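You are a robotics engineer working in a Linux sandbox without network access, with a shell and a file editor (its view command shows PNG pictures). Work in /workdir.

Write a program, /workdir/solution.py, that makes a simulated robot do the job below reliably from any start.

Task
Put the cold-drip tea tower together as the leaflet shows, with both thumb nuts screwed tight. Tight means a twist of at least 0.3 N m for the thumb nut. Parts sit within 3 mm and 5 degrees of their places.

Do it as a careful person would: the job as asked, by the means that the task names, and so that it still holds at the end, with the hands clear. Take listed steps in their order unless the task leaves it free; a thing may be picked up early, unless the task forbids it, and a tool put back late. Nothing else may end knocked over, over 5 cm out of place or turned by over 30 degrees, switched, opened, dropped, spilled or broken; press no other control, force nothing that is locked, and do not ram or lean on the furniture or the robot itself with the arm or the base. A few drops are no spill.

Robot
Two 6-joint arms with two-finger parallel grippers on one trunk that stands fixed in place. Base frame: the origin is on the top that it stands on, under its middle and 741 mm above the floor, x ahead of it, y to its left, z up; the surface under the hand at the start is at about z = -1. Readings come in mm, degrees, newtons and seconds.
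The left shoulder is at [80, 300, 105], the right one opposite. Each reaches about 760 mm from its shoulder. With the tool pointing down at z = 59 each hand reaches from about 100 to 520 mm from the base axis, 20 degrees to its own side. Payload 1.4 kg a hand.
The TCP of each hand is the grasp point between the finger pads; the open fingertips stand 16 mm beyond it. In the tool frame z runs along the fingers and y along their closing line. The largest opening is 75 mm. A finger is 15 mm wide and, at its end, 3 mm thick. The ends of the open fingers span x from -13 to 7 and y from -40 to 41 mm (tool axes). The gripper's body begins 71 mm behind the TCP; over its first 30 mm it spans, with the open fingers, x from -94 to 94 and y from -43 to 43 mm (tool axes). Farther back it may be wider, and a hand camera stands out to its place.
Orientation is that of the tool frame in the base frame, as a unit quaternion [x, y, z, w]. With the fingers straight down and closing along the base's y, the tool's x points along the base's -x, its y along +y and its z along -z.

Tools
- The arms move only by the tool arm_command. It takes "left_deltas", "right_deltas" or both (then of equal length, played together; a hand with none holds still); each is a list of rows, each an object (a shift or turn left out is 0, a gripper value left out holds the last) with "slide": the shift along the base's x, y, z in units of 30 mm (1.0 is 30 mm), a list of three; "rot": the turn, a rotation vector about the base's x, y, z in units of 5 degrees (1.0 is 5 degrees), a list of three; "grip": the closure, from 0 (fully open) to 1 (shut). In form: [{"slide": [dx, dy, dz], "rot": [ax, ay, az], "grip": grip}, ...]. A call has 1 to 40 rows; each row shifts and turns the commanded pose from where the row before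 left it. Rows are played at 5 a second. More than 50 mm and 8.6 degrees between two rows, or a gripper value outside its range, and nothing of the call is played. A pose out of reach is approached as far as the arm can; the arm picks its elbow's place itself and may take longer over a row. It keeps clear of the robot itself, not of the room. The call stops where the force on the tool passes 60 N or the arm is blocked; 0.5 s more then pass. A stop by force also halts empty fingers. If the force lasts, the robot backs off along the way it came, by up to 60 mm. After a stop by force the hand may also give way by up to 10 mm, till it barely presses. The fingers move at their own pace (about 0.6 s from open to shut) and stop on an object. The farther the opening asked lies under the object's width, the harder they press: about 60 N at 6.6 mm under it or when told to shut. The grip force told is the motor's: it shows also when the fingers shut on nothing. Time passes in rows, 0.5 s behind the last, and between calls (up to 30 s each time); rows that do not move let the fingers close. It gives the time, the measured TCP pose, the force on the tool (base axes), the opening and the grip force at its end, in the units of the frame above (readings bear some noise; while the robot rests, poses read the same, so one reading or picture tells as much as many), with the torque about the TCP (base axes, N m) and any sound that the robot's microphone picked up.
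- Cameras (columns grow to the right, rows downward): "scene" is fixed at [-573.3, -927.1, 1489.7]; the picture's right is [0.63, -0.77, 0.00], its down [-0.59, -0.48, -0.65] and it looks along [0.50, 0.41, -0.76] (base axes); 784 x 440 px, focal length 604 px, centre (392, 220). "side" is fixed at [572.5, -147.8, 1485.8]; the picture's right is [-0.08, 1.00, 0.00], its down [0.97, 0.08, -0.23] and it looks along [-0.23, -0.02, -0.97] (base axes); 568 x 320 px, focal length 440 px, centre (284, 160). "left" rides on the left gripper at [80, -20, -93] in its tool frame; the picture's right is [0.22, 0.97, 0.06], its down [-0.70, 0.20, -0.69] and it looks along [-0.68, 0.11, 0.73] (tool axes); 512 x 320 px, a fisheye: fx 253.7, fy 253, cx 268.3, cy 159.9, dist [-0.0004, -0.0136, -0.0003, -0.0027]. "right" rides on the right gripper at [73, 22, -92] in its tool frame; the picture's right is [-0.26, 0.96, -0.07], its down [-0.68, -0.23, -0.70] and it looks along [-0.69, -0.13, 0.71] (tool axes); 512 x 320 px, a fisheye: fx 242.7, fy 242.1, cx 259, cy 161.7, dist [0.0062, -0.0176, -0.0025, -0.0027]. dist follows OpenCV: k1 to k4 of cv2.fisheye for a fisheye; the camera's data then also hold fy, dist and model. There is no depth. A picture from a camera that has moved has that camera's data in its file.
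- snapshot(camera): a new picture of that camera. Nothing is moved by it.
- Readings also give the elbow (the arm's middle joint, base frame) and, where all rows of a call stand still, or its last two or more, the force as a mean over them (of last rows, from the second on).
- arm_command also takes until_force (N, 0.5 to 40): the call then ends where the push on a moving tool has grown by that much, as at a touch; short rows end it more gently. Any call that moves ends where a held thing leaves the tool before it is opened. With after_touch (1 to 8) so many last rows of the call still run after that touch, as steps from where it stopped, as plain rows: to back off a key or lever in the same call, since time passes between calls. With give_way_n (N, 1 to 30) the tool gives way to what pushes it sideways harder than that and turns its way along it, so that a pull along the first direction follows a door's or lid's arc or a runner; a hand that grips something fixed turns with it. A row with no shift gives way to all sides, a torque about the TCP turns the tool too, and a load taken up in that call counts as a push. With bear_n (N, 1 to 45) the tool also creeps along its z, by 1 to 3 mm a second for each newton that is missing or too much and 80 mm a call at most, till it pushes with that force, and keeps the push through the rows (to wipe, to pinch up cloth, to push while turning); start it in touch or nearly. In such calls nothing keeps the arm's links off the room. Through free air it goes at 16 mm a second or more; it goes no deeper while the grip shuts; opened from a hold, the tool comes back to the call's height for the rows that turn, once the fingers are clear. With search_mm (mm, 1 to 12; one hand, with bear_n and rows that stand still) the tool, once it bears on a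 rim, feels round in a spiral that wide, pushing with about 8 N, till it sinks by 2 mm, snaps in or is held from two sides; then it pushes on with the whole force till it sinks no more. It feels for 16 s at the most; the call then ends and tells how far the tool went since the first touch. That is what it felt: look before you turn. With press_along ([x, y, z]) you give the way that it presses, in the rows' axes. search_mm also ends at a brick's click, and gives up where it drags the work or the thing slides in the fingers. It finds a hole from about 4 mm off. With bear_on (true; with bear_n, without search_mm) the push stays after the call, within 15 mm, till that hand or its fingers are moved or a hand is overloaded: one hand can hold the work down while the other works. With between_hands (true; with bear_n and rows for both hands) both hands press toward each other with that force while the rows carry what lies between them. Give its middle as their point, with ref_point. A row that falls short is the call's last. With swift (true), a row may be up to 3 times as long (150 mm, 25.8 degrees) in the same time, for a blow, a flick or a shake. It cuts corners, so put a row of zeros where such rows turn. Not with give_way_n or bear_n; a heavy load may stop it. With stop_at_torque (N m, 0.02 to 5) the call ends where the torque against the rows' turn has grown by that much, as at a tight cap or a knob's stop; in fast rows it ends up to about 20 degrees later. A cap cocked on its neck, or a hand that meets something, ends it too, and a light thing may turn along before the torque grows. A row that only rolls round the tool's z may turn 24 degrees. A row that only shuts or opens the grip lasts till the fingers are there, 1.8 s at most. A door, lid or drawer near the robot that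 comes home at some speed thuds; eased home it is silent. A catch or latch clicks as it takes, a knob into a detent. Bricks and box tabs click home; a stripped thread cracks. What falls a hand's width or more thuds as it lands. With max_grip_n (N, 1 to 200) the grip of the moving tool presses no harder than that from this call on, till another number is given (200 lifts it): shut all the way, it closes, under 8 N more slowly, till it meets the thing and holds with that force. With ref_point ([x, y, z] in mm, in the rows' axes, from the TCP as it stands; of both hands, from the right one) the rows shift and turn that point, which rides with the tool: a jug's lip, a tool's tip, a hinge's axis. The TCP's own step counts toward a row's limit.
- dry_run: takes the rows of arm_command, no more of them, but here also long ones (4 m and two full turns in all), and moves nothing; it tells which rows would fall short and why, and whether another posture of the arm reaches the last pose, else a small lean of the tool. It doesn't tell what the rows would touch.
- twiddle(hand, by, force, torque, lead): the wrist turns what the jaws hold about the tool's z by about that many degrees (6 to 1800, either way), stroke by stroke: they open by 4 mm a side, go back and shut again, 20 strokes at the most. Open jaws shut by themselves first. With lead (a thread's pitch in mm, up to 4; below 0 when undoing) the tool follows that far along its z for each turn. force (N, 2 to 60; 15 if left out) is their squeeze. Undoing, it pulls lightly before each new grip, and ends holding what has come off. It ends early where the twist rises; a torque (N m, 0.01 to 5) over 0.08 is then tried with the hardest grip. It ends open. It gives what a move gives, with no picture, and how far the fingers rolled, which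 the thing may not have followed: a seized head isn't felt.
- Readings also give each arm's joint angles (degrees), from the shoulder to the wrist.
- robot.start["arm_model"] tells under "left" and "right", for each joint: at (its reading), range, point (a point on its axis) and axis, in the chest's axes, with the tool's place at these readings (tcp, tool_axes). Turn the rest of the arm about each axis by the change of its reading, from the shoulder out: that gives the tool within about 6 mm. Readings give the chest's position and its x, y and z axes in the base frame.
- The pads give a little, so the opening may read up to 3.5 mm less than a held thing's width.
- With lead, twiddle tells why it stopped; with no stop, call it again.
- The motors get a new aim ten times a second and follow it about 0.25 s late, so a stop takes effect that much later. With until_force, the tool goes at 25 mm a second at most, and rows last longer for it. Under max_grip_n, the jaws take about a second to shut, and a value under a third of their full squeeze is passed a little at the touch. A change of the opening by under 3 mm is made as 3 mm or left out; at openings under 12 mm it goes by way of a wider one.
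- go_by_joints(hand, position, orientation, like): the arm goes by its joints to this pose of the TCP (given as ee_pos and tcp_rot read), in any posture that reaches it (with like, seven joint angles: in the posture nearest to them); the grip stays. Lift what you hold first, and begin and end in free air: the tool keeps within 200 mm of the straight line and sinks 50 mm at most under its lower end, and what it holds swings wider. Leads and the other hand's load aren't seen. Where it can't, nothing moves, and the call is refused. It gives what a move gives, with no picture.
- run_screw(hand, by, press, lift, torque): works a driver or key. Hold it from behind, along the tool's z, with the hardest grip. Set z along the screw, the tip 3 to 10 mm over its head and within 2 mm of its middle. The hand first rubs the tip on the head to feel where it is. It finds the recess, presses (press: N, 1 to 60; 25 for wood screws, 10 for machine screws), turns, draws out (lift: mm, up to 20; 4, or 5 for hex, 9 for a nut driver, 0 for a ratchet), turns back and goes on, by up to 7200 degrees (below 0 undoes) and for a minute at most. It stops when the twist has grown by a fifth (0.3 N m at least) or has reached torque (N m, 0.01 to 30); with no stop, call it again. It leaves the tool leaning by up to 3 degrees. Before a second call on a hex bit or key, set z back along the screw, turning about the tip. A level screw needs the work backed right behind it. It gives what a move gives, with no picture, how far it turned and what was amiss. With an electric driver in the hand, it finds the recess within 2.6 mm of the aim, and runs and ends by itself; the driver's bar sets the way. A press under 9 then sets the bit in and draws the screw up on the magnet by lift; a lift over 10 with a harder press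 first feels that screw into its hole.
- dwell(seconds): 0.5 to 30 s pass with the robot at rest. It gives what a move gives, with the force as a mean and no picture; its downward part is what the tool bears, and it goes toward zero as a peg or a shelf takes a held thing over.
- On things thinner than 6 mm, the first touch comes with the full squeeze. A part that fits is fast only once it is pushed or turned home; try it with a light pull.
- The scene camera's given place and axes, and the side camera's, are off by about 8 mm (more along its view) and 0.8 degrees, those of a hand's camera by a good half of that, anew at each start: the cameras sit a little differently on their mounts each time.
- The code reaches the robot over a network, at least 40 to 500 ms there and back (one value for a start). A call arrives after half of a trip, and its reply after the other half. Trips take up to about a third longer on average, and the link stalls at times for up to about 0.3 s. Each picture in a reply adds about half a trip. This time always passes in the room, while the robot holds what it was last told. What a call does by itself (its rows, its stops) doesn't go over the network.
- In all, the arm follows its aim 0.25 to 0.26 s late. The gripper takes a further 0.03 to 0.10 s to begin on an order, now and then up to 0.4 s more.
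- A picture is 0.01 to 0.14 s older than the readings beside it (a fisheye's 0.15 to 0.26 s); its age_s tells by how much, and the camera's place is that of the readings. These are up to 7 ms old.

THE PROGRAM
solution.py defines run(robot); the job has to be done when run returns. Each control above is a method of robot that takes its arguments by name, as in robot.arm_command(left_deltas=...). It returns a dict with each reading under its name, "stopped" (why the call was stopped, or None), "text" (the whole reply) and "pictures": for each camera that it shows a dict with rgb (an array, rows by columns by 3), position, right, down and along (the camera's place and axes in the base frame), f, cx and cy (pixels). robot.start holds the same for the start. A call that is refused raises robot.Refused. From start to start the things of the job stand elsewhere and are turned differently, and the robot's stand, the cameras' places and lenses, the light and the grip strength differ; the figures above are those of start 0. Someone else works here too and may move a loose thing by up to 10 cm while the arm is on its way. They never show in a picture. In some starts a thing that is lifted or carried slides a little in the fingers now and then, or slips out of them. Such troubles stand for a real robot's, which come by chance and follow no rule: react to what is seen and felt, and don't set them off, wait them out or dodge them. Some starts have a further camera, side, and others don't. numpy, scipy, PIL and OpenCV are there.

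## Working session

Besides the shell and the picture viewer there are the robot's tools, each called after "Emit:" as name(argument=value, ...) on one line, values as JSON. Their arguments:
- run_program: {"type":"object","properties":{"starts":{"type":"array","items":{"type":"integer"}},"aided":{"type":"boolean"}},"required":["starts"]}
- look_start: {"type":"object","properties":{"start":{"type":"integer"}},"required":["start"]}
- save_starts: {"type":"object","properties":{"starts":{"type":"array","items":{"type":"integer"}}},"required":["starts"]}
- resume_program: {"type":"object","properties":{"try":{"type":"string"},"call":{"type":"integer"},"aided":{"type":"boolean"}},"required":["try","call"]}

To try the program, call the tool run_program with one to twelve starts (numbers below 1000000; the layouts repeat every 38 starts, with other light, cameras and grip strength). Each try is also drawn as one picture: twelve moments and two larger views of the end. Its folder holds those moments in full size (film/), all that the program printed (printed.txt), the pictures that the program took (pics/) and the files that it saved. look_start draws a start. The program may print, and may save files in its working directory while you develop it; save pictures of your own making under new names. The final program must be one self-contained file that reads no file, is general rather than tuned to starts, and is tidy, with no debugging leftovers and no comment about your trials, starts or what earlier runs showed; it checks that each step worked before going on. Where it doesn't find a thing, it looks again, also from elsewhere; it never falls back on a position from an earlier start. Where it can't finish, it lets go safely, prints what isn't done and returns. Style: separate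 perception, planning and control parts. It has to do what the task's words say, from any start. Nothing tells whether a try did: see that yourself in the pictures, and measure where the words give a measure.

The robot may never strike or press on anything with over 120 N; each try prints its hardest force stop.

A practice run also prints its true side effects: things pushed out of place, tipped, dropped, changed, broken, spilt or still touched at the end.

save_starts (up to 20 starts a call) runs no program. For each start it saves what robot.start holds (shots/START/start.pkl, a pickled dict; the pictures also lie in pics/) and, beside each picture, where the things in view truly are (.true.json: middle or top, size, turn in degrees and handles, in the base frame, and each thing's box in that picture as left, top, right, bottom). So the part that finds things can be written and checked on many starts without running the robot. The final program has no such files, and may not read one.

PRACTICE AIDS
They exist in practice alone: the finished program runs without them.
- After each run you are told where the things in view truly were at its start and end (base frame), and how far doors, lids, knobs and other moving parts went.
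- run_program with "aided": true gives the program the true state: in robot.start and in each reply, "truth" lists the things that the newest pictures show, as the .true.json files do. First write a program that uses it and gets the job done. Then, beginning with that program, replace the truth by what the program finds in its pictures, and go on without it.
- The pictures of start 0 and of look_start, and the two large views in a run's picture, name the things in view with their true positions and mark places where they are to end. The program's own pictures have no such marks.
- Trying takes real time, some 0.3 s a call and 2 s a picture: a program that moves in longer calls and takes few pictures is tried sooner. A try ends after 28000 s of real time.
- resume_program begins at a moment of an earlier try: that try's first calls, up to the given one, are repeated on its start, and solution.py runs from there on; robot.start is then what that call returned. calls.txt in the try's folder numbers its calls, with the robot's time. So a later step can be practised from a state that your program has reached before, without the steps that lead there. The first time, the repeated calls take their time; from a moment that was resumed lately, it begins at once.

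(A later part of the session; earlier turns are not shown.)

View /workdir/tmp/a.png

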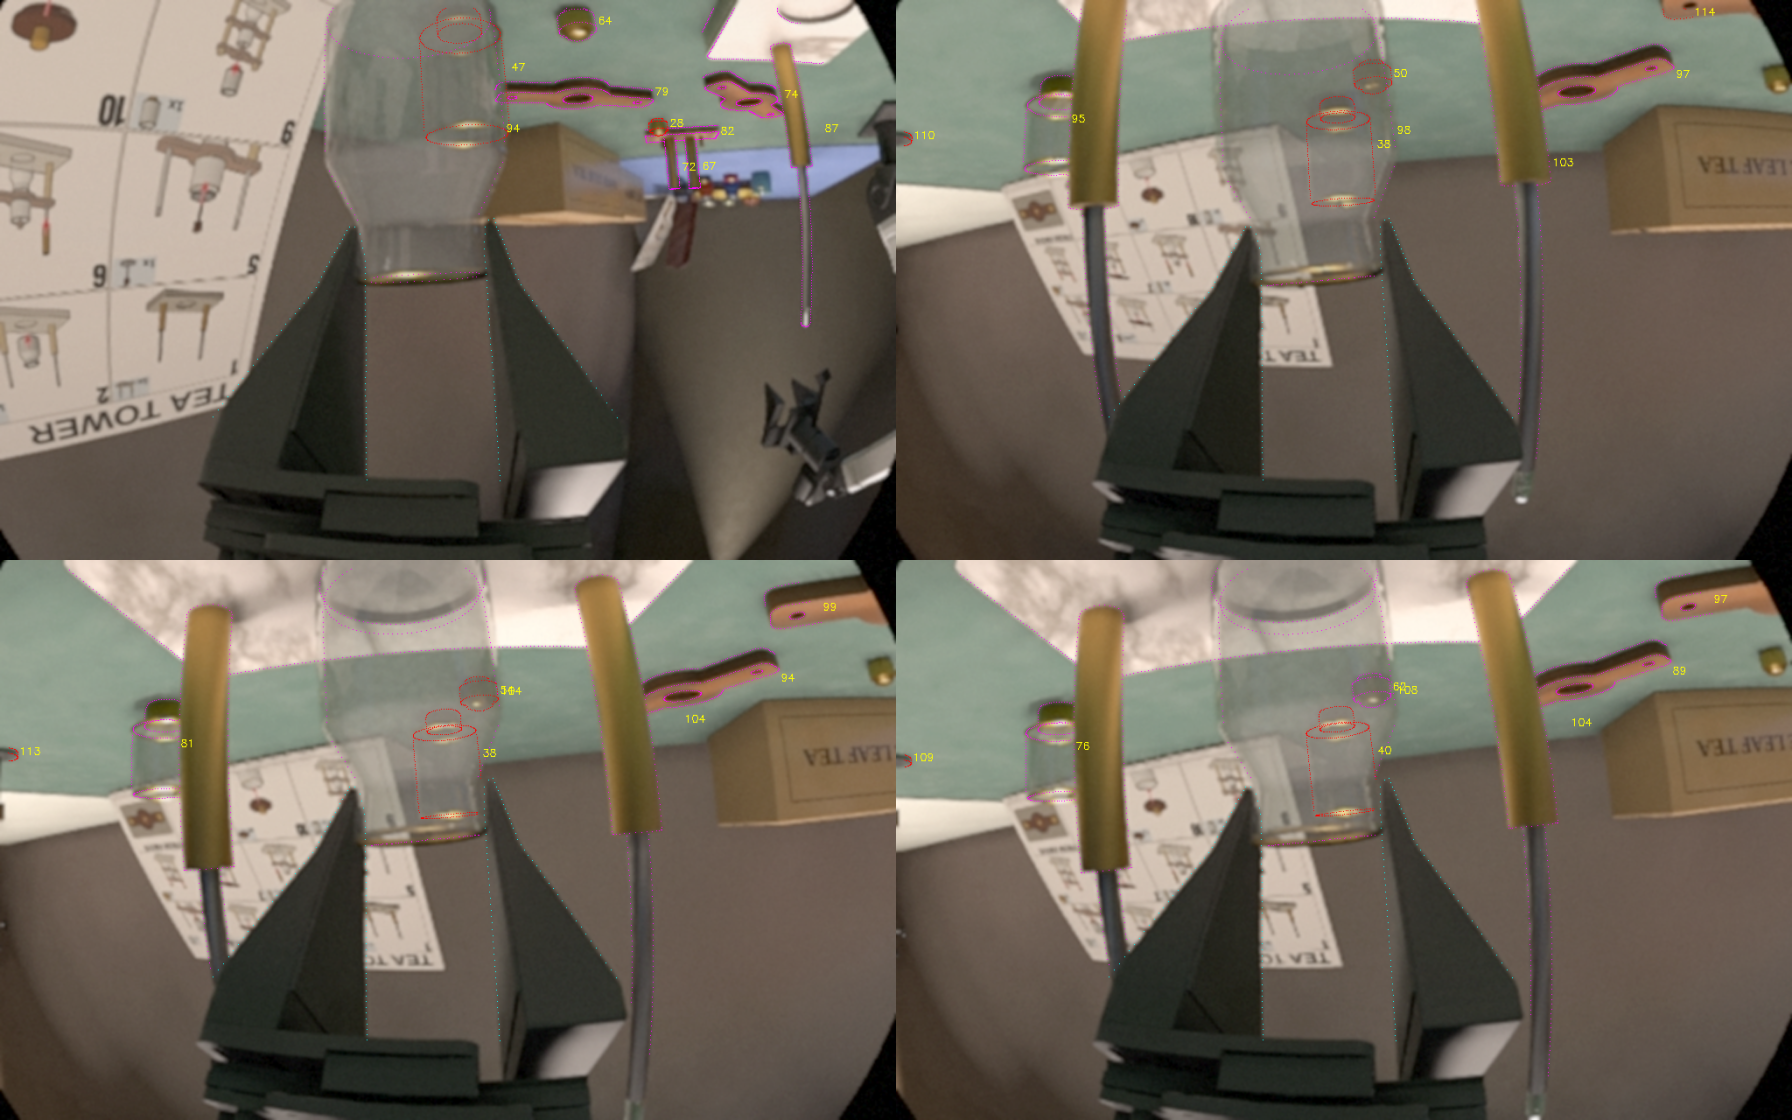

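```bash
cd /workdir && wc -l src/*.py && ls runs | tail -15 && cat dev/mk.sh && cat dev/e3.py && cat dev/e4.py
```

```text
   127 src/a_geometry.py
   189 src/b_robot.py
   272 src/c_kit.py
   114 src/d_pictures.py
   121 src/e_belief.py
   283 src/f_tracking.py
   149 src/g_finding.py
    38 src/h_terrain.py
   191 src/m_paths.py
   285 src/n_plans.py
    54 src/o_viewpoints.py
   184 src/s_control.py
   152 src/t_scout.py
   352 src/u_handling.py
   149 src/v_job.py
  2660 total
026_start7
026_start8
026_start9
027_start11
027_start12
027_start13
027_start14
027_start15
027_start17
027_start18
027_start20
027_start21
027_start5
027_start7
027_start9
#!/bin/bash
cd /workdir; cat src/*.py dev/aid.py dev/h4.py dev/$1.py > solution.py; python -m py_compile solution.py
_co=Job.carry_out
def carry_out(s,step): checkpoint(s.rig,str(STEPS.index(step))); say('STEP',step.name,'t%.0f'%s.rig.robot.last['time'],'cpu%.0f'%time.process_time()); _co(s,step)
Job.carry_out=carry_out
_pk=Handler.pick
def pick(s,p): say('pick',p.hand,'tilt %.0f cost %.1f'%(-np.arcsin(p.grasp[2,0])/DEG,p.cost),'to table' if p.site.carrier==TABLE else ''); _pk(s,p)
Handler.pick=pick
def tn(r):
    N=[t for t in r.truth if t['name']=='thumb nut' and t['centre'][2]>150]; B=[t for t in r.truth if 'base' in t['name']]
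    return ' '.join('%d'%((t['yaw']-B[0]['yaw'])%360) for t in N) if B else ''
for nm in ('turn_freely','turn_with_feeling'):
    def w(s,f=getattr(Screwer,nm),nm=nm):
        n=len(s.twists); r=f(s); say('  ',nm,r,'h%.1f gap%.1f'%(s.belief.local(s.nut)[2,3]-UPPER_DECK*s.belief.scale,s.arm.gap),' '.join('%d'%(100*t) for t in s.twists[n:] or [s.arm.twist]),'|',tn(s.rig.robot)); return r
    setattr(Screwer,nm,w)
RESUME=None
def main(robot):
    if not RESUME: return _run(robot)
    rig,_=resume(robot,*RESUME); job=Job(rig); job.to_do=STEPS[int(RESUME[1]):][:NSTEPS]
    try: job.assemble()
    finally: job.wind_up()
NSTEPS=11
_co=Job.carry_out
def carry_out(s,step): checkpoint(s.rig,str(STEPS.index(step))); say('STEP',step.name,'t%.0f'%s.rig.robot.last['time'],'cpu%.0f'%time.process_time()); _co(s,step)
Job.carry_out=carry_out
_pk=Handler.pick
def pick(s,p): say('pick',p.hand,'tilt %.0f cost %.1f'%(-np.arcsin(p.grasp[2,0])/DEG,p.cost),'to table' if p.site.carrier==TABLE else ''); _pk(s,p)
Handler.pick=pick
def tn(r):
    N=[t for t in r.truth if t['name']=='thumb nut' and t['centre'][2]>150]; B=[t for t in r.truth if 'base' in t['name']]
    return ' '.join('%d'%((t['yaw']-B[0]['yaw'])%360) for t in N) if B else ''
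for nm in ('turn_freely','turn_with_feeling'):
    def w(s,f=getattr(Screwer,nm),nm=nm):
        n=len(s.twists); r=f(s); say('  ',nm,r,'h%.1f gap%.1f'%(s.belief.local(s.nut)[2,3]-UPPER_DECK*s.belief.scale,s.arm.gap),' '.join('%d'%(100*t) for t in s.twists[n:] or [s.arm.twist]),'|',tn(s.rig.robot)); return r
    setattr(Screwer,nm,w)
RESUME=None
def main(robot):
    if not RESUME: return _run(robot)
    rig,_=resume(robot,*RESUME); job=Job(rig); job.to_do=STEPS[int(RESUME[1]):][:NSTEPS]
    try: job.assemble()
    finally: job.wind_up()
NSTEPS=11
MODE={14:1,15:1,17:1,18:2,20:2,21:2}.get(int((''.join(c if c.isdigit() else ' ' for c in os.getcwd()).split() or [0])[-1]),0)
if MODE:
    Job.run_down=Job.tighten=lambda *a:None
    _pk2=Handler.pick; DONE=set(); RNG=np.random.default_rng()
    def pick2(s,p):
        if p.part in DONE or (MODE==2 and p.part.kind not in SIDES): return _pk2(s,p)
        s.grasp(p); DONE.add(p.part); arm=s.rig.arms[p.hand]; arm.glide(shifted(arm.tool,(40 if MODE==1 else 28)*EZ))
        if MODE==2:
            try: arm.glide(swung(arm.tool,arm.tool[:3,3],unit(arm.tool[:3,2]*[1,1,0]+1e-3)*RNG.choice([-1,1])*30*DEG))
            except Trouble: pass
        arm.open_to(arm.gap+7); arm.shut(200); s.rig.robot.snapshot(camera='scene'); say('DROPPED',[(t['centre'],t.get('tilt')) for t in s.rig.robot.truth if KIND.get(t['name'])==p.part.kind]); s.watch(p.hand)
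    Handler.pick=pick2
say('MODE',MODE,os.getcwd())
```

```bash
cd /workdir && cat src/u_handling.py
```

```text
# =============================================================================
# Control: picking, placing, and screwing
# =============================================================================

class Handler:
    """Carries out planned transfers under the hand's own camera."""

    GRASPED = np.array([0.8, 0.5, 0.8, 0.7 * DEG, 2 * DEG, 0.7 * DEG])
    SEATED = np.array([0.8, 0.8, 1.5, 1 * DEG, 1 * DEG, 0.5 * DEG])

    def __init__(self, rig, scout):
        self.rig, self.belief, self.scout = rig, rig.belief, scout

    def grips(self, hand, kind):
        """Whether the fingers stand as far apart as they do on this kind of part."""
        return -6 < self.rig.arms[hand].gap - HANDLES[kind].width * self.belief.scale < 6

    def easy_over(self, hand, tool, heights):
        """The first of some poses over one at which the arm is at ease."""
        tools = shifted(tool, np.outer(heights, EZ))
        strain = self.rig.workspace(hand).strain(tools, self.rig.arms[hand].gap)
        return tools[np.append(strain[:-1] < 1.5, True).argmax()]

    def find(self, hand, part):
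        """Looks at a part that the hand is coming to, and tells whether it shows."""
        before = self.rig.frame(part)
        self.belief.loosen(part, on_table(1, 0.5 * DEG))
        match = self.rig.look(hand, [part]).match(part)
        if match.missed:
            raise Gone(part)
        if norm((self.rig.frame(part) - before)[:3, 3]) > 10:
            raise Trouble(f"the {part.kind} has shifted")
        return match.seen

    def grasp(self, plan):
        rig, belief, hand, part = self.rig, self.belief, plan.hand, plan.part
        arm, held = rig.arms[hand], inverse(rig.frame(part)) @ plan.grasp
        rig.park(other_hand(hand))
        arm.open_to(opening(part.kind, belief.scale, 20))
        rig.reach(hand, self.easy_over(hand, backed(plan.grasp, STAND_OFF), (60, 30, 0)))
        seen = self.find(hand, part)
        self.scout.check_neighbours(hand, part)
        rig.reach(hand, backed(rig.frame(part) @ held, STAND_OFF))
        for distance in (30, 0):
            if not arm.glide(backed(rig.frame(part) @ held, distance), until_force=20):
                raise Trouble(f"the hand met something near the {part.kind}")
            seen |= self.find(hand, part)
        if not seen:
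            raise Gone(part)
        arm.settle(rig.frame(part) @ held, 0.8)
        arm.shut(HANDLES[part.kind].squeeze)
        if not self.grips(hand, part.kind):
            arm.open_to(opening(part.kind, belief.scale, 20))
            raise Trouble(f"the fingers did not close properly on the {part.kind}")
        frame, across = rig.frame(part), arm.tool[:3, 1]
        frame = shifted(frame, across * ((arm.tool - frame @ held)[:3, 3] @ across))
        belief.put(part, hand, frame, np.zeros(6), rig.joints)
        belief.loosen(part, self.GRASPED * (3 if part.kind == "shelf" else 1), PAD)

    def pick(self, plan):
        """Takes a part and lifts it straight up, clear of its peg and its neighbours."""
        self.grasp(plan)
        arm, start = self.rig.arms[plan.hand], self.rig.frame(plan.part)[2, 3]
        for _ in range(2):
            short = LIFT + start - self.rig.frame(plan.part)[2, 3]
            if short > 8:
                arm.glide(self.easy_over(plan.hand, arm.tool, short + np.array([50, 25, 0])), 6)
                self.watch(plan.hand)

    def watch(self, hand):
        """Looks how the held part sits now."""
        part = self.rig.held(hand)
        if not self.grips(hand, part.kind):
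            raise Gone(part)
        self.rig.look(hand)

    def place(self, hand, site):
        """Brings the held part down on a site and lets go of it."""
        rig, part = self.rig, self.rig.held(hand)
        strain, release = plan_release(rig.workspace(hand), part, site)
        if not np.isfinite(strain):
            raise Trouble(f"the {part.kind} cannot be put in place as it is held")
        rig.reach(hand, self.easy_over(hand, release, site.drop + np.array([35, 22, HOVER])))
        self.fit(hand, site, release[:3, :3])

    def fit(self, hand, site, rotation):
        fitting = Fitting(self, hand, site, rotation)
        try:
            fitting.enter()
            fitting.lower()
        except Trouble:
            if self.grips(hand, fitting.part.kind):
                fitting.back_out()
                raise
            if not fitting.entered:
                raise
        self.let_go(hand, site)

    def reseat(self, plan):
        """Takes hold of a part that has caught on the way to its seat, and brings it home."""
        self.grasp(plan)
        self.fit(plan.hand, plan.site, plan.grasp[:3, :3])

    def let_go(self, hand, site):
        rig, belief, part = self.rig, self.belief, self.rig.held(hand)
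        frame, seat = rig.frame(part), site.frame(belief)
        rig.arms[hand].open_to(opening(part.kind, belief.scale, 14))
        if site.carrier == TABLE:
            belief.put(part, TABLE, shifted(seat, (frame - seat)[:3, 3] * [1, 1, 0]), on_table(2, 1.5 * DEG))
        else:
            belief.put(part, site.carrier, seat, self.SEATED)
            belief.loosen(belief.base, on_table(0.5, 0.3 * DEG))
        rig.withdraw(hand)
        if not rig.look(hand, [part]).match(part).seen:
            self.scout.confirm(hand, part)

    def set_down(self, hand):
        """Puts the held part on a free place of the table."""
        space, part = self.rig.workspace(hand), self.rig.held(hand)
        sites = free_sites(space, part, Planner.MIDDLE + (150 if hand == "left" else -150) * EY, lying=True)
        costs = np.array([plan_release(space, part, site)[0] + 9 * has_fallen(site.local) for site in sites])
        if not np.isfinite(costs).any():
            raise Trouble(f"there is no room to put the {part.kind} down")
        self.place(hand, sites[np.argmin(costs + np.linspace(0, 2, len(sites)))])

    def take_post(self, plan, squeeze):
        rig, belief, arm = self.rig, self.belief, self.rig.arms[plan.hand]
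        held = inverse(rig.frame(belief.base)) @ plan.tool
        rig.park(other_hand(plan.hand))
        arm.open_to(opening("base", belief.scale, 20))
        rig.reach(plan.hand, shifted(plan.tool, plan.way_out))
        for share in (0.4, 0):
            self.find(plan.hand, belief.base)
            if not arm.glide(shifted(rig.frame(belief.base) @ held, share * plan.way_out), until_force=20):
                raise Trouble("the hand met something near the post")
        self.find(plan.hand, belief.base)
        arm.settle(rig.frame(belief.base) @ held, 0.7)
        arm.shut(squeeze)
        belief.loosen(belief.base, on_table(1, 0.5 * DEG))
        if not self.grips(plan.hand, "base"):
            self.leave_post(plan)
            raise Trouble("the fingers did not close properly on the post")

    def leave_post(self, plan):
        arm = self.rig.arms[plan.hand]
        arm.open_to(opening("base", self.belief.scale, 20))
        arm.glide(shifted(arm.tool, plan.way_out))
        self.belief.loosen(self.belief.base, on_table(1, 0.5 * DEG))
        self.rig.look(plan.hand)

    def drag_base(self, plan, shift):
        """Slides the tower over the table by one of its posts."""
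        belief, arm = self.belief, self.rig.arms[plan.hand]
        self.take_post(plan, 200)
        start = arm.tool
        try:
            for share in (0.5, 1):
                before = arm.tool
                arm.glide(shifted(start, share * shift), 2, until_force=35)
                belief.base.local = shifted(belief.base.local, (arm.tool - before)[:3, 3] * [1, 1, 0])
                belief.loosen(belief.base, on_table(3, 2 * DEG))
                self.rig.look(plan.hand)
        finally:
            self.leave_post(plan)


class Fitting:
    """Lines a held part up with its site and lowers it, looking after each move."""

    PROBE = 6.0

    def __init__(self, handler, hand, site, rotation):
        self.handler, self.rig, self.belief = handler, handler.rig, handler.belief
        self.hand, self.arm, self.part = hand, self.rig.arms[hand], self.rig.held(hand)
        self.site, self.rotation = site, rotation
        self.aside, self.entered = np.zeros(3), False

    def tool_at(self, height):
        goal = shifted(self.site.frame(self.belief), self.aside + height * EZ)
        return tool_for(self.part, self.belief.local(self.part), goal, self.rotation)

    def misfit(self):
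        """How far the part's foot, or each hole of a shelf, is from its place."""
        frame, goal = self.rig.frame(self.part), self.site.frame(self.belief)
        points = np.outer([-ROD_X, ROD_X] if self.part.kind == "shelf" else [0], EX) * self.belief.scale
        return apply(frame, points) - apply(goal, points * np.sign(frame[:3, 0] @ goal[:3, 0])) - self.aside

    @property
    def height(self):
        return self.misfit()[:, 2].mean()

    def look(self, touching):
        if touching and self.site.carrier != TABLE:
            self.belief.loosen(self.belief.base, on_table(1.2, 0.6 * DEG))
        self.handler.watch(self.hand)

    def move(self, height, pace, **options):
        """Takes the part to a height over its place, and tells how much higher it has stayed."""
        self.arm.glide(self.tool_at(height), pace, **options)
        self.look(height < self.site.drop)
        return self.misfit()[:, 2].max() - height

    def line_up(self):
        site, height = self.site, self.site.drop + 4.5
        for _ in range(6):
            self.arm.glide(self.tool_at(height), 3, until_force=20)
            self.arm.settle(self.tool_at(height), site.tolerance, self.belief.local(self.part)[:3, 3])
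            self.handler.watch(self.hand)
            if norm(self.misfit()[:, :2]).max() < site.tolerance:
                break

    def enter(self):
        """Tries the part on its guide, and a little to the side if it does not go in."""
        self.handler.watch(self.hand)
        depth = min(self.PROBE, self.site.drop)
        self.entered = self.misfit()[:, 2].max() < self.site.drop - self.PROBE
        asides = [0 * EX, 0 * EX, EX, -EX, EY, -EY]
        while not self.entered:
            if not asides:
                raise Trouble(f"the {self.part.kind} does not go in")
            self.aside = 1.5 * asides.pop(0)
            self.line_up()
            self.entered = not depth or self.move(self.site.drop - depth, 1.5, until_force=20) < depth - 2.5
        self.aside = np.zeros(3)

    def wiggle(self):
        """Circles under a light push, so that the part slips off a ledge."""
        angle = np.arange(0, 720, 45) * DEG
        steps = np.c_[1.5 * np.cos(angle), 1.5 * np.sin(angle), np.zeros((len(angle), 3)), DEG * np.sin(1.5 * angle)]
        self.arm.trace(nudged(self.tool_at(self.height - 3), steps), until_force=25)
        self.look(True)

    def lower(self):
        """Slides the part down to its seat, working it loose where it sticks."""
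        snags = 0
        while self.height > 1.5:
            height = self.height - 40 if self.height > 48 else -1
            if self.move(height, 4 if height > 0 else 2.5, until_force=20) > 5:
                snags += 1
                if snags > 4:
                    raise Trouble(f"the {self.part.kind} sticks above its seat")
                self.move(self.height + 3, 2)
                if snags > 1:
                    self.wiggle()
            elif height < 0:
                break

    def back_out(self):
        """Lifts the part straight off its guide."""
        for _ in range(3):
            short = self.site.drop + HOVER - self.misfit()[:, 2].min()
            if short > HOVER / 2:
                self.arm.glide(shifted(self.arm.tool, short * EZ), 4, until_force=25)
                self.look(True)


class Screwer:
    """Turns a thumb nut stroke by stroke; as a context it brings the hand to the nut and away again."""

    RISING, TIGHT, ENOUGH = 0.24, 0.5, 0.42
    FREE_THREAD, WHOLE_THREAD = 4.7 * 360 * DEG, 9 * 360 * DEG

    def __init__(self, handler, nut, stroke):
        self.handler, self.rig, self.belief = handler, handler.rig, handler.belief
        self.nut, self.stroke, self.arm = nut, stroke, handler.rig.arms[stroke.hand]
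        self.gap, self.sweep, self.twists = opening("nut", self.belief.scale, 13), stroke.first - stroke.last, []
        self.home = self.centre = self.lead = np.zeros(3)

    def __enter__(self):
        self.arm.open_to(self.gap)
        self.rig.reach(self.stroke.hand, self.tools(np.pi, 20)[0])
        self.look()
        self.arm.glide(self.tools(np.pi)[0], 3, until_force=20)
        return self

    def __exit__(self, *trouble):
        self.arm.open_to(self.gap)
        self.rig.withdraw(self.stroke.hand)
        self.look()

    def tools(self, spacing, lift=0.0):
        stroke, centre = self.stroke, self.rig.frame(self.nut)[:3, 3] + NUT_GRIP + lift * EZ
        return np.array([hold(centre + share * self.lead, stroke.first - share * self.sweep, stroke.tilt)
                         for share in np.linspace(0, 1, 2 + int(self.sweep / spacing))])

    def look(self):
        self.belief.loosen(self.nut, np.array([0, 0, 0.5, 0, 0, 0]))
        self.belief.loosen(self.belief.base, on_table(0.8, 0.4 * DEG))
        self.rig.look(self.stroke.hand)

    def grip(self):
        self.look()
        self.arm.settle(self.tools(np.pi)[0], 1.1)
        self.arm.shut(200)
        if not self.handler.grips(self.stroke.hand, "nut"):
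            raise Trouble("the fingers did not close properly on the nut")

    def turn_freely(self):
        """One quick stroke; tells whether the nut still runs easily."""
        if not self.arm.trace(self.tools(8 * DEG)[1:], stop_at_torque=0.2):
            return False
        height = self.belief.local(self.nut)[2, 3] - UPPER_DECK * self.belief.scale
        self.nut.local = shifted(self.nut.local, -np.clip(height, 0, PITCH * self.sweep / (2 * np.pi)) * EZ)
        return self.arm.twist < self.RISING

    def turn_with_feeling(self):
        """One stroke in small steps; tells whether the twist has stayed at that of a tight nut."""
        for tool in self.tools(5 * DEG)[1:]:
            self.arm.trace(tool[None])
            self.twists.append(self.arm.twist)
            if sum(self.twists[-3:]) > 3 * self.TIGHT:
                return True
        return sum(twist > self.ENOUGH for twist in self.twists[-40:]) >= 6

    def swing_back(self):
        self.arm.open_to(self.gap)
        tools = self.tools(8 * DEG)
        nearest = (tools[:, :3, :3] * self.arm.tool[:3, :3]).sum((1, 2)).argmax()
        self.arm.trace(tools[nearest::-1])

    def counter_walking(self, turned):
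        """Leads the strokes against the way the tower walks under them, and tells how far it has come."""
        before, self.centre = self.centre, self.rig.frame(self.nut)[:3, 3] * [1, 1, 0]
        if not turned:
            self.home = before = self.centre
        self.lead = np.clip(self.lead - 0.6 * (self.centre - before) - 0.15 * (self.centre - self.home), -4, 4)
        return norm(self.centre - self.home)

    def run_down(self):
        """Spins the nut down most of its thread, short of the shelf."""
        for stroke in range(int(self.FREE_THREAD * self.belief.scale / self.sweep)):
            if stroke:
                self.swing_back()
            self.grip()
            if self.counter_walking(stroke > 0) > 12 or not self.turn_freely():
                break

    def tighten(self):
        """Turns the nut until it is tight; the other hand has to hold the tower."""
        easy = True
        for _ in range(int(self.WHOLE_THREAD / self.sweep)):
            self.grip()
            if easy:
                easy = self.turn_freely()
            elif self.turn_with_feeling():
                return
            else:
                easy = max(self.twists[-4:]) < self.RISING
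            self.swing_back()
        raise Trouble("the nut does not get tight")
```

```bash
cd /workdir && cat src/v_job.py
```

```text
# =============================================================================
# The job
# =============================================================================

class Job:
    """Goes through the leaflet's steps, checks each, and tries again after trouble."""

    TRIES = 7

    def __init__(self, rig):
        self.rig, self.belief, self.scout = rig, rig.belief, Scout(rig)
        self.handler = Handler(rig, self.scout)
        self.to_do, self.begun, self.lost = list(STEPS), set(), {}

    def part_at(self, step):
        """The part that sits on a step's guide, if there is one."""
        site = site_of(step, self.belief)
        for part in self.belief.parts:
            x, _, z = (self.belief.local(part) - site.local)[:3, 3]
            if (part.carrier, part.kind) == (site.carrier, step.kind) and abs(x) < 30 and z > -30:
                return part
        return None

    def is_seated(self, step):
        local = self.belief.local(self.part_at(step))
        offset = (local - site_of(step, self.belief).local)[:3, 3]
        return max(norm(offset[:2]), offset[2] - (step.kind == "nut")) < 3 and lean_of(local) < 5 * DEG

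    def fit_part(self, step, variety):
        """Brings a part to a step's seat, by way of the table or with the tower pulled nearer if need be."""
        rig, site = self.rig, site_of(step, self.belief)
        for _ in range(8):
            parts = [part for part in self.belief.parts if part.kind == step.kind and part.carrier == TABLE]
            plan = rig.planner(variety).route(parts, site)
            if plan:
                self.handler.pick(plan)
                self.handler.place(plan.hand, plan.site)
                if plan.site is site:
                    return
            elif rig.planner().can_grasp(parts):
                self.handler.drag_base(*rig.planner().drag())
            else:
                self.lose(parts[0])
                break
        raise Trouble(f"the {step.name} cannot be brought within reach")

    def check_seat(self, step, variety):
        """Takes a second look at a part that seems to sit badly, and sets it right if it does."""
        if not self.is_seated(step):
            self.scout.confirm(self.rig.nearest_hand(self.part_at(step)), self.part_at(step))
        if not self.is_seated(step):
            plan = self.rig.planner(variety).direct([self.part_at(step)], site_of(step, self.belief))
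            if np.isfinite(plan.cost):
                self.handler.reseat(plan)
        if not self.is_seated(step):
            raise Trouble(f"the {step.name} is not down on its seat")

    def run_down(self, step):
        stroke = self.rig.planner().free_stroke(step)
        if stroke and step not in self.begun:
            self.begun.add(step)
            self.rig.park(other_hand(stroke.hand))
            with Screwer(self.handler, self.part_at(step), stroke) as screwer:
                screwer.run_down()

    def tighten(self, step, variety):
        for _ in range(4):
            plan = self.rig.planner(variety).braced_stroke(step)
            if plan:
                self.handler.take_post(plan[0], 30)
                try:
                    with Screwer(self.handler, self.part_at(step), plan[1]) as screwer:
                        return screwer.tighten()
                finally:
                    self.handler.leave_post(plan[0])
            self.handler.drag_base(*self.rig.planner().drag())
        raise Trouble(f"the {step.name} cannot be reached for turning")

    def lose(self, part):
        if part.located:
            self.lost[part], part.carrier = self.rig.frame(part), None

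    def free_hands(self):
        """Puts down what the hands hold and takes them clear."""
        rig = self.rig
        for hand in HANDS:
            part = rig.held(hand)
            if part and self.handler.grips(hand, part.kind):
                self.handler.set_down(hand)
            elif part:
                self.lose(part)
        for hand in HANDS:
            rig.withdraw(hand)

    def recover(self, trouble):
        if isinstance(trouble, Gone):
            self.lose(trouble.part)
        self.free_hands()
        for part, last_seen in list(self.lost.items()):
            self.scout.find_again(part, last_seen)
            del self.lost[part]

    def carry_out(self, step):
        trouble = None
        for attempt in range(self.TRIES):
            try:
                if trouble:
                    self.recover(trouble)
                if not self.part_at(step):
                    self.fit_part(step, max(attempt - 1, 0))
                self.check_seat(step, attempt)
                if step.kind == "nut":
                    self.run_down(step)
                    self.tighten(step, attempt)
                return
            except Lost:
                raise
            except Trouble as error:
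                trouble = error
                print(f"{step.name}: {error}")
        raise trouble

    def assemble(self):
        while self.to_do:
            self.carry_out(self.to_do[0])
            del self.to_do[0]

    def wind_up(self):
        """Leaves the hands empty and clear, and tells what is not done."""
        parking = [functools.partial(self.rig.park, hand) for hand in HANDS]
        for action in [self.free_hands] * bool(self.to_do) + parking:
            try:
                action()
            except Trouble as error:
                print(f"While clearing the hands: {error}")
        print("Not done: " + ", ".join(step.name for step in self.to_do) if self.to_do else "The tower is complete.")


def run(robot):
    job = Job(Rig(robot))
    try:
        job.scout.survey()
        job.assemble()
    except Trouble as error:
        print(f"Giving up: {error}")
    finally:
        job.wind_up()
```

```bash
cd /workdir && cat src/f_tracking.py src/e_belief.py
```

```text
# =============================================================================
# Perception: fitting the belief to the edges in a picture
# =============================================================================

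FINGERS = "fingers"
Edges = collections.namedtuple("Edges", "points tangents outward stuffs")


class Match(collections.namedtuple("Match", "share length")):
    """How well a thing's edges were found (1 is as usual), and how many pixels of them were in view."""

    @property
    def seen(self):
        return self.length > 25 and self.share > 0.56

    @property
    def missed(self):
        return self.length > 50 and self.share < 0.45

    @staticmethod
    def pooled(matches):
        length = sum(match.length for match in matches)
        return Match(sum(match.share * match.length for match in matches) / max(length, 1), length)


def polyline(corners):
    """Evenly spaced points on a line of corners, with their tangents."""
    rows = []
    for a, b in zip(corners, corners[1:]):
        count = max(int(norm(b - a) / SPACING), 1)
        rows += [(*(a + (i + 0.5) / count * (b - a)), *unit(b - a)) for i in range(count)]
    return np.split(np.array(rows), 2, axis=1)


def past_the_hand(lens, mount, gap, points):
    """Which points, given in the camera's frame, are in the picture and not behind fingers or palm."""
    mask = np.ones(lens.size[::-1], np.uint8)
    finger = polyline(np.r_[FINGER_OUTLINE, [[1, 28, -76], [-94, 3, -62], [-94, 3, -50]], FINGER_OUTLINE[:1]])[0]
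    side = max(gap / 2 + 28, 46)
    palm = polyline(np.array([[3, -side, -62], [3, side, -62], [3, side, -160], [3, -side, -160],
                              [3, -side, -62]]))[0]
    for outline in np.split(both_fingers(finger, gap), 2) + [palm]:
        cv2.fillPoly(mask, [np.int32(lens.project(apply(inverse(mount), outline)).round())], 0)
    mask = cv2.erode(mask, cv2.getStructuringElement(cv2.MORPH_ELLIPSE, (7, 7)))
    pixels = lens.project(points)
    return lens.shows(pixels) & (sample(mask, pixels) > 0)


class View:
    """A hand camera's picture together with the arms' joints and openings at that moment."""

    def __init__(self, hand, lens, joints, gaps, picture=None):
        self.hand, self.lens, self.joints, self.gaps, self.picture = hand, lens, joints, gaps, picture
        self.matches, self.table = {}, None

    def match(self, thing):
        return self.matches.get(thing, Match(0, 0))

    def camera(self, belief):
        return belief.tool(self.hand, self.joints[self.hand]) @ belief.mount(self.hand)

    def poses(self, belief, things):
        """The poses of things in the camera's frame, each with its scale."""
        back, tool = inverse(self.camera(belief)), inverse(belief.mount(self.hand))

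        def relative(thing):
            if thing == FINGERS:
                return tool, 1 + 0 * belief.scale
            if thing.carrier == self.hand:
                return tool @ belief.local(thing), belief.scale
            return back @ belief.frame(thing, self.joints), belief.scale

        return {thing: relative(thing) for thing in things}

    def unblocked(self, belief, points):
        """Which points, given in the camera's frame, are in view and not behind the robot."""
        other = other_hand(self.hand)
        links = belief.links(other, self.joints[other])
        spheres = np.r_[TRUNK_BODY, arm_body(belief.links(self.hand, self.joints[self.hand]))[:13],
                        arm_body(links), moved(links[-1], hand_body(self.gaps[other], belief.mount(other)))]
        spheres = moved(inverse(self.camera(belief)), spheres) + [0, 0, 0, 2]
        free = past_the_hand(self.lens, belief.mount(self.hand), self.gaps[self.hand], points)
        along = unit(points[free]) @ spheres[:, :3].T
        crossed = (norm(spheres[:, :3]) ** 2 - along ** 2 < spheres[:, 3] ** 2) & (along > 0)
        free[free] = ~(crossed & (along < norm(points[free])[:, None] + spheres[:, 3] / 2)).any(1)
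        return free

    def finger_edges(self):
        points, tangents = polyline(FINGER_OUTLINE[:-1])
        points, tangents = both_fingers(points, self.gaps[self.hand]), both_fingers(tangents, 0)
        return Edges(points, tangents, 0 * tangents, np.full(len(points), RUBBER))

    def edges(self, belief, things):
        """The edges of these things that should show in the picture."""
        if things == [FINGERS]:
            return {FINGERS: self.finger_edges()}
        poses = self.poses(belief, belief.parts)
        backs = {part: inverse(frame) / scale for part, (frame, scale) in poses.items()}
        outlines = [Edges(*part.shape.outline(backs[part][:3, 3])) for part in things]
        owner = np.repeat(np.arange(len(things)), [len(edges.points) for edges in outlines])
        points = np.concatenate([apply(poses[part][0], edges.points * belief.scale)
                                 for part, edges in zip(things, outlines)])
        shown = self.unblocked(belief, points)
        for part, back in backs.items():
            own = owner == (things.index(part) if part in things else -1)
            for chosen, swell in ((shown & own, -0.4), (shown & ~own, 0.5)):
                if chosen.any():
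                    shown[chosen] = ~part.shape.hides(back[:3, 3], apply(back, points[chosen]), swell)
        return {part: Edges(*(column[shown[owner == i]] for column in edges))
                for i, (part, edges) in enumerate(zip(things, outlines)) if shown[owner == i].sum() > 5}


class Trace:
    """A thing's edges in a picture, and how they move with its pose and scale."""

    def __init__(self, lens, frame, scale, edges):
        arms = edges.points @ frame[:3, :3].T
        points = frame[:3, 3] + scale * arms
        self.stuffs, self.pixels = edges.stuffs, lens.project(points)
        rate = (lens.project(points[:, None] + 0.01 * np.eye(3)) - self.pixels[:, None]).swapaxes(1, 2) * 100
        self.rates = np.concatenate([rate, np.cross(scale * arms[:, None], rate), rate @ arms[..., None]], 2)
        along = (rate @ (edges.tangents @ frame[:3, :3].T)[..., None])[..., 0]
        self.normals = unit(along)[:, ::-1] * [1, -1]
        out = (rate @ (edges.outward @ frame[:3, :3].T)[..., None])[..., 0]
        self.normals *= np.where((self.normals * out).sum(1) < 0, -1, 1)[:, None]
        self.weights = np.minimum(norm(along), 1.5) * np.where(self.stuffs == GLASS, 0.25, 1)
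        self.across = (self.normals[..., None] * self.rates).sum(1)
        self.widths = WIRE * norm(self.across[:, :3]) * (self.stuffs == RING)
        x, y = self.normals.T
        self.lines = np.c_[x * x - y * y, 2 * x * y]

    def measure(self, picture, reach):
        self.offsets, clear = picture.find_edges(self.pixels, self.normals, self.widths, reach)
        lines = sample(picture.smooth_lines(1), self.pixels + self.offsets[:, None] * self.normals)
        self.clear = clear * np.clip(2 * (unit(lines) * self.lines).sum(1) - 0.4, 0, 1)
        return self

    def match(self, clarity):
        found = self.weights * self.clear * (np.abs(self.offsets) < 1.2)
        return Match(found.sum() / self.weights.sum() / clarity, SPACING * self.weights.sum())

    def evidence(self, step, reach):
        """Normal equations for pose and scale, allowing for a common shift and swell of the edges."""
        weights = self.weights * self.clear / (1 + ((self.offsets - self.across @ step) * 3 / reach) ** 2)
        rows = np.c_[self.across, self.offsets, self.normals, self.stuffs != CREASE]
        square = rows.T @ (rows * weights[:, None])
        bias = square[8:, 8:] + np.diag(np.array([0.12, 0.12, 0.2]) ** -2)
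        square = square[:8, :8] - square[:8, 8:] @ np.linalg.solve(bias, square[8:, :8])
        return square[:7, :7], square[:7, 7]


def pose_rates(view, belief, things):
    """How each thing's pose in the camera's frame, and its scale, change with the state."""
    tiny = 1e-6
    many = belief.variant(belief.state + tiny * np.eye(len(belief.state) + 1)[:, 1:])
    rates = {}
    for thing, (frames, scales) in view.poses(many, things).items():
        spin = frames[1:, :3, :3] @ frames[0, :3, :3].T
        rates[thing] = np.c_[frames[1:, :3, 3] - frames[0, :3, 3], spin[:, [2, 0, 1], [1, 2, 0]],
                             scales[1:] - scales[0]].T / tiny
    return rates


def traces_of(view, belief, edges):
    return {thing: Trace(view.lens, *placed, edges[thing])
            for thing, placed in view.poses(belief, edges).items()}


def coarse_search(view, belief, edges, rng):
    """The belief's variant that lays the edges best on the picture's lines, by random search."""
    traces, rates = traces_of(view, belief, edges), pose_rates(view, belief, edges)
    pixels, lines, weights = (np.concatenate([getattr(trace, name) for trace in traces.values()])
                              for name in ("pixels", "lines", "weights"))
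    chosen = np.searchsorted(np.cumsum(weights), (np.arange(200) + 0.5) / 200 * weights.sum())
    pixels, lines = pixels[chosen], lines[chosen].astype(np.float32)
    motion = np.concatenate([traces[thing].rates @ rates[thing] for thing in traces])[chosen].reshape(400, -1)
    power, modes = np.linalg.eigh(motion @ belief.covariance @ motion.T)
    wide = power > 200 * 0.7 ** 2
    if power[-1] < 200 * 1.2 ** 2:
        return belief
    root, modes = np.sqrt(power[wide]), modes[:, wide]
    sweep, best = root / np.sqrt(200), np.zeros((1, len(root)))
    radius, count = 1.2 * sweep[-1], int(np.clip(200 * sweep[-1], 500, 4000))
    while radius > 0.5:
        tries = best[rng.integers(len(best), size=count)]
        tries = np.r_[best, tries + rng.normal(size=tries.shape) * np.minimum(radius / sweep, 1.2)]
        spots = pixels + ((tries * root) @ modes.T).reshape(-1, 200, 2)
        width = int(np.clip(round(radius * 0.7), 1, 4))
        agree = (sample(view.picture.smooth_lines(width), spots) * lines).sum(2)
        merit = (agree * view.lens.shows(spots, 1)).mean(1) * (0.6 + 0.4 * width) - 0.004 * norm(tries) ** 2
        best, radius, count = tries[np.argsort(-merit)[:25]], radius * 0.65, max(count * 2 // 3, 500)
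    return belief.variant(belief.state + belief.covariance @ motion.T @ modes @ (best[0] / root))


def refine(view, prior, guess, things):
    """Iterated Kalman update from a nearby guess; gives the new belief and each thing's match."""
    edges = view.edges(guess, things)
    if not edges:
        return prior, {}
    size = len(prior.state)
    for reach in (4, 2.6, 1.7):
        traces = {thing: trace.measure(view.picture, reach)
                  for thing, trace in traces_of(view, guess, edges).items()}
        rates, state = pose_rates(view, guess, edges), guess.state
        for _ in range(3):
            square, pull = np.zeros((size, size)), np.zeros(size)
            for thing, rate in rates.items():
                own_square, own_pull = traces[thing].evidence(rate @ (state - guess.state), reach)
                square, pull = square + rate.T @ own_square @ rate, pull + rate.T @ own_pull
            covariance = np.linalg.solve(np.eye(size) + prior.covariance @ square, prior.covariance)
            state = prior.state + covariance @ (pull + square @ (guess.state - prior.state))
        guess = prior.variant(state, (covariance + covariance.T) / 2)
    return guess, {thing: trace.measure(view.picture, 2).match(0.7 if thing == FINGERS else CLARITY[thing.kind])
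                   for thing, trace in traces_of(view, guess, edges).items()}


class Tracker:
    """Keeps the belief in step with the pictures."""

    CREPT = np.array([0.2, 0.05, 0.2, 0.1 * DEG, 0.4 * DEG, 0.1 * DEG])
    SLID = np.array([4, 0.5, 4, 1.5 * DEG, 6 * DEG, 1.5 * DEG])
    SWUNG = np.array([3, 0.5, 3, 1.5 * DEG, 20 * DEG, 1.5 * DEG])
    CAUGHT = np.array([2, 2, 4, 3 * DEG, 3 * DEG, 0.5 * DEG])

    def __init__(self, belief):
        self.belief, self.rng = belief, np.random.default_rng(0)

    def fit(self, view, things):
        """Fits things together, and learns from those that are seen."""
        view.matches.update(dict.fromkeys(things, Match(0, 0)))
        edges = view.edges(self.belief, things) if things else {}
        if not edges:
            return
        guess = coarse_search(view, self.belief, edges, self.rng)
        guess, matches = refine(view, self.belief, guess, things)
        view.matches.update(matches)
        seen = [thing for thing, match in matches.items() if match.seen]
        if seen and len(seen) < len(matches):
            guess, matches = refine(view, self.belief, guess, seen)
            view.matches.update(matches)
        if seen:
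            self.belief.adopt(guess)

    def changes(self, view, part):
        """What may have happened to a part, the likeliest first: a shift, a spread and its pivot."""
        belief = self.belief
        if part.carrier in HANDS:
            down = -belief.tool(part.carrier, view.joints[part.carrier])[2, :3] * [1, 0, 1]
            slides = [(depth * down, self.SLID, PAD) for depth in (0, 8, 16, 24, 32)]
            return [(0, self.CREPT, PAD), *slides, (0, self.SWUNG, PAD)]
        if part.carrier == TABLE:
            return [(0, spread, None) for spread in (np.zeros(6), on_table(3, 2 * DEG), on_table(12, 6 * DEG))]
        rises = [4, 12] + [THREAD_START * belief.scale - part.local[2, 3]] * (part.kind in ("shelf", "sleeve"))
        return [(0, np.zeros(6), None)] + [(rise * EZ, self.CAUGHT, None) for rise in rises]

    def follow(self, view, part):
        """Fits a part with what it carries, taking a change for true only if it fits clearly better."""
        belief, best = self.belief, None
        group, before = [each for each in belief.parts if part in (each, each.carrier)], belief.saved()
        for shift, spread, pivot in self.changes(view, part):
            belief.restore(before)
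            part.local = shifted(part.local, shift)
            belief.loosen(part, spread, pivot)
            self.fit(view, group)
            match = Match.pooled([view.match(each) for each in group])
            if best is None or (match.share > max(best[0].share + 0.15, 0.7) and match.length > 80):
                best = match, belief.saved(), dict(view.matches)
            if best[0].share > 0.85 or best[0].length < 80:
                break
        belief.restore(best[1])
        view.matches = best[2]

    def update(self, view, unsure=()):
        """Fits the parts that lie about, then the tower and each held or unsure part."""
        belief = self.belief
        single = [part for part in belief.parts if part is belief.base or part.carrier in HANDS or part in unsure]
        self.fit(view, [part for part in belief.parts if part.carrier == TABLE and part not in single])
        for part in single:
            self.follow(view, part)
        for part in belief.parts:
            part.misses = 0 if view.match(part).seen else part.misses + view.match(part).missed


# =============================================================================
# Perception: one joint estimate of the arms' errors and the parts' poses
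# =============================================================================

TABLE = "table"
KIT = ["base", "shelf", "shelf", "board", "sleeve", "sleeve", "lid", "tall beaker", "short beaker",
       "press", "carafe", "nut", "nut"]


class Part:
    """A part of the kit.  Once located, it rides on a carrier: the table, a hand or the base."""

    def __init__(self, kind, first):
        self.kind, self.shape, self.slot = kind, SHAPES[kind], slice(first, first + 6)
        self.carrier, self.local, self.misses = None, pose(), 0

    @property
    def located(self):
        return self.carrier.located if isinstance(self.carrier, Part) else self.carrier is not None


def on_table(shift, yaw=0.0):
    """The spread of a pose that can only slide and spin."""
    return np.array([shift, shift, 0.05, 0.02 * DEG, 0.02 * DEG, yaw])


class Belief:
    """A Gaussian over the errors of both arms, the kit's scale, the table's height and the parts."""

    ARMS = {"left": slice(0, 30), "right": slice(30, 60)}
    SCALE, LEVEL = 60, 61
    SPREAD = np.r_[ArmModel.SPREAD, ArmModel.SPREAD, 0.05, 7.0, np.zeros(6 * len(KIT))]

    def __init__(self, start):
        self.models = {hand: ArmModel(hand, start) for hand in HANDS}
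        self.kit = [Part(kind, self.LEVEL + 1 + 6 * i) for i, kind in enumerate(KIT)]
        self.base = self.kit[0]
        self.state = np.r_[ArmModel.USUAL, ArmModel.USUAL, 1.0, -3.0, np.zeros(6 * len(KIT))]
        self.covariance = np.diag(self.SPREAD ** 2)

    def variant(self, state, covariance=None):
        """This belief with another state; a stack of states gives stacks of poses."""
        other = copy.copy(self)
        other.state = state
        other.covariance = self.covariance if covariance is None else covariance
        return other

    def adopt(self, other):
        self.state, self.covariance = other.state, other.covariance

    def saved(self):
        """A record of all that is believed, to go back to if a guess fails."""
        return self.state.copy(), self.covariance.copy(), [(part.carrier, part.local) for part in self.kit]

    def restore(self, record):
        self.state, self.covariance = record[0].copy(), record[1].copy()
        for part, placing in zip(self.kit, record[2]):
            part.carrier, part.local = placing

    @property
    def parts(self):
        return [part for part in self.kit if part.located]

    @property
    def scale(self):
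        return self.state[..., self.SCALE]

    @property
    def level(self):
        return self.state[..., self.LEVEL]

    def errors(self, hand):
        return self.state[..., self.ARMS[hand]]

    def links(self, hand, q):
        return self.models[hand].true_frames(q, self.errors(hand))

    def tool(self, hand, q):
        return self.links(hand, q)[-1]

    def mount(self, hand):
        return self.models[hand].mount(self.errors(hand))

    def joints_for(self, hand, tool):
        return self.models[hand].joints_for(tool, self.errors(hand))

    def local(self, part):
        return nudged(part.local, self.state[..., part.slot])

    def carrier_frame(self, carrier, joints):
        if carrier == TABLE:
            return pose(np.multiply.outer(self.level, EZ))
        return self.tool(carrier, joints[carrier]) if carrier in HANDS else self.frame(carrier, joints)

    def frame(self, part, joints=None):
        """A part's pose; one that is in a hand needs the arms' joints."""
        return self.carrier_frame(part.carrier, joints) @ self.local(part)

    def put(self, part, carrier, frame, spread, joints=None):
        """Starts anew with a part's pose."""
        part.carrier, part.local = carrier, inverse(self.carrier_frame(carrier, joints)) @ frame
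        part.misses = self.state[part.slot] = self.covariance[part.slot] = self.covariance[:, part.slot] = 0
        self.loosen(part, spread)

    def loosen(self, part, spread, pivot=None):
        """Allows for a part having shifted, and turned about its foot or a point of its carrier."""
        root = np.diag(spread)
        if pivot is not None:
            root[:3, 3:] = np.cross(root[3:, 3:], self.local(part)[:3, 3] - pivot).T
        self.covariance[part.slot, part.slot] += root @ root.T

    def arm_moved(self, hand, travel):
        """The error that the arm's model leaves unexplained changes with its posture."""
        drift = np.arange(len(self.state))[self.ARMS[hand]][ArmModel.DRIFT]
        kept = np.exp(-(travel + 20) / 70)
        self.state[drift] *= kept
        self.covariance[drift] *= kept
        self.covariance[:, drift] *= kept
        self.covariance[drift, drift] += (1 - kept ** 2) * ArmModel.SPREAD[ArmModel.DRIFT] ** 2
```

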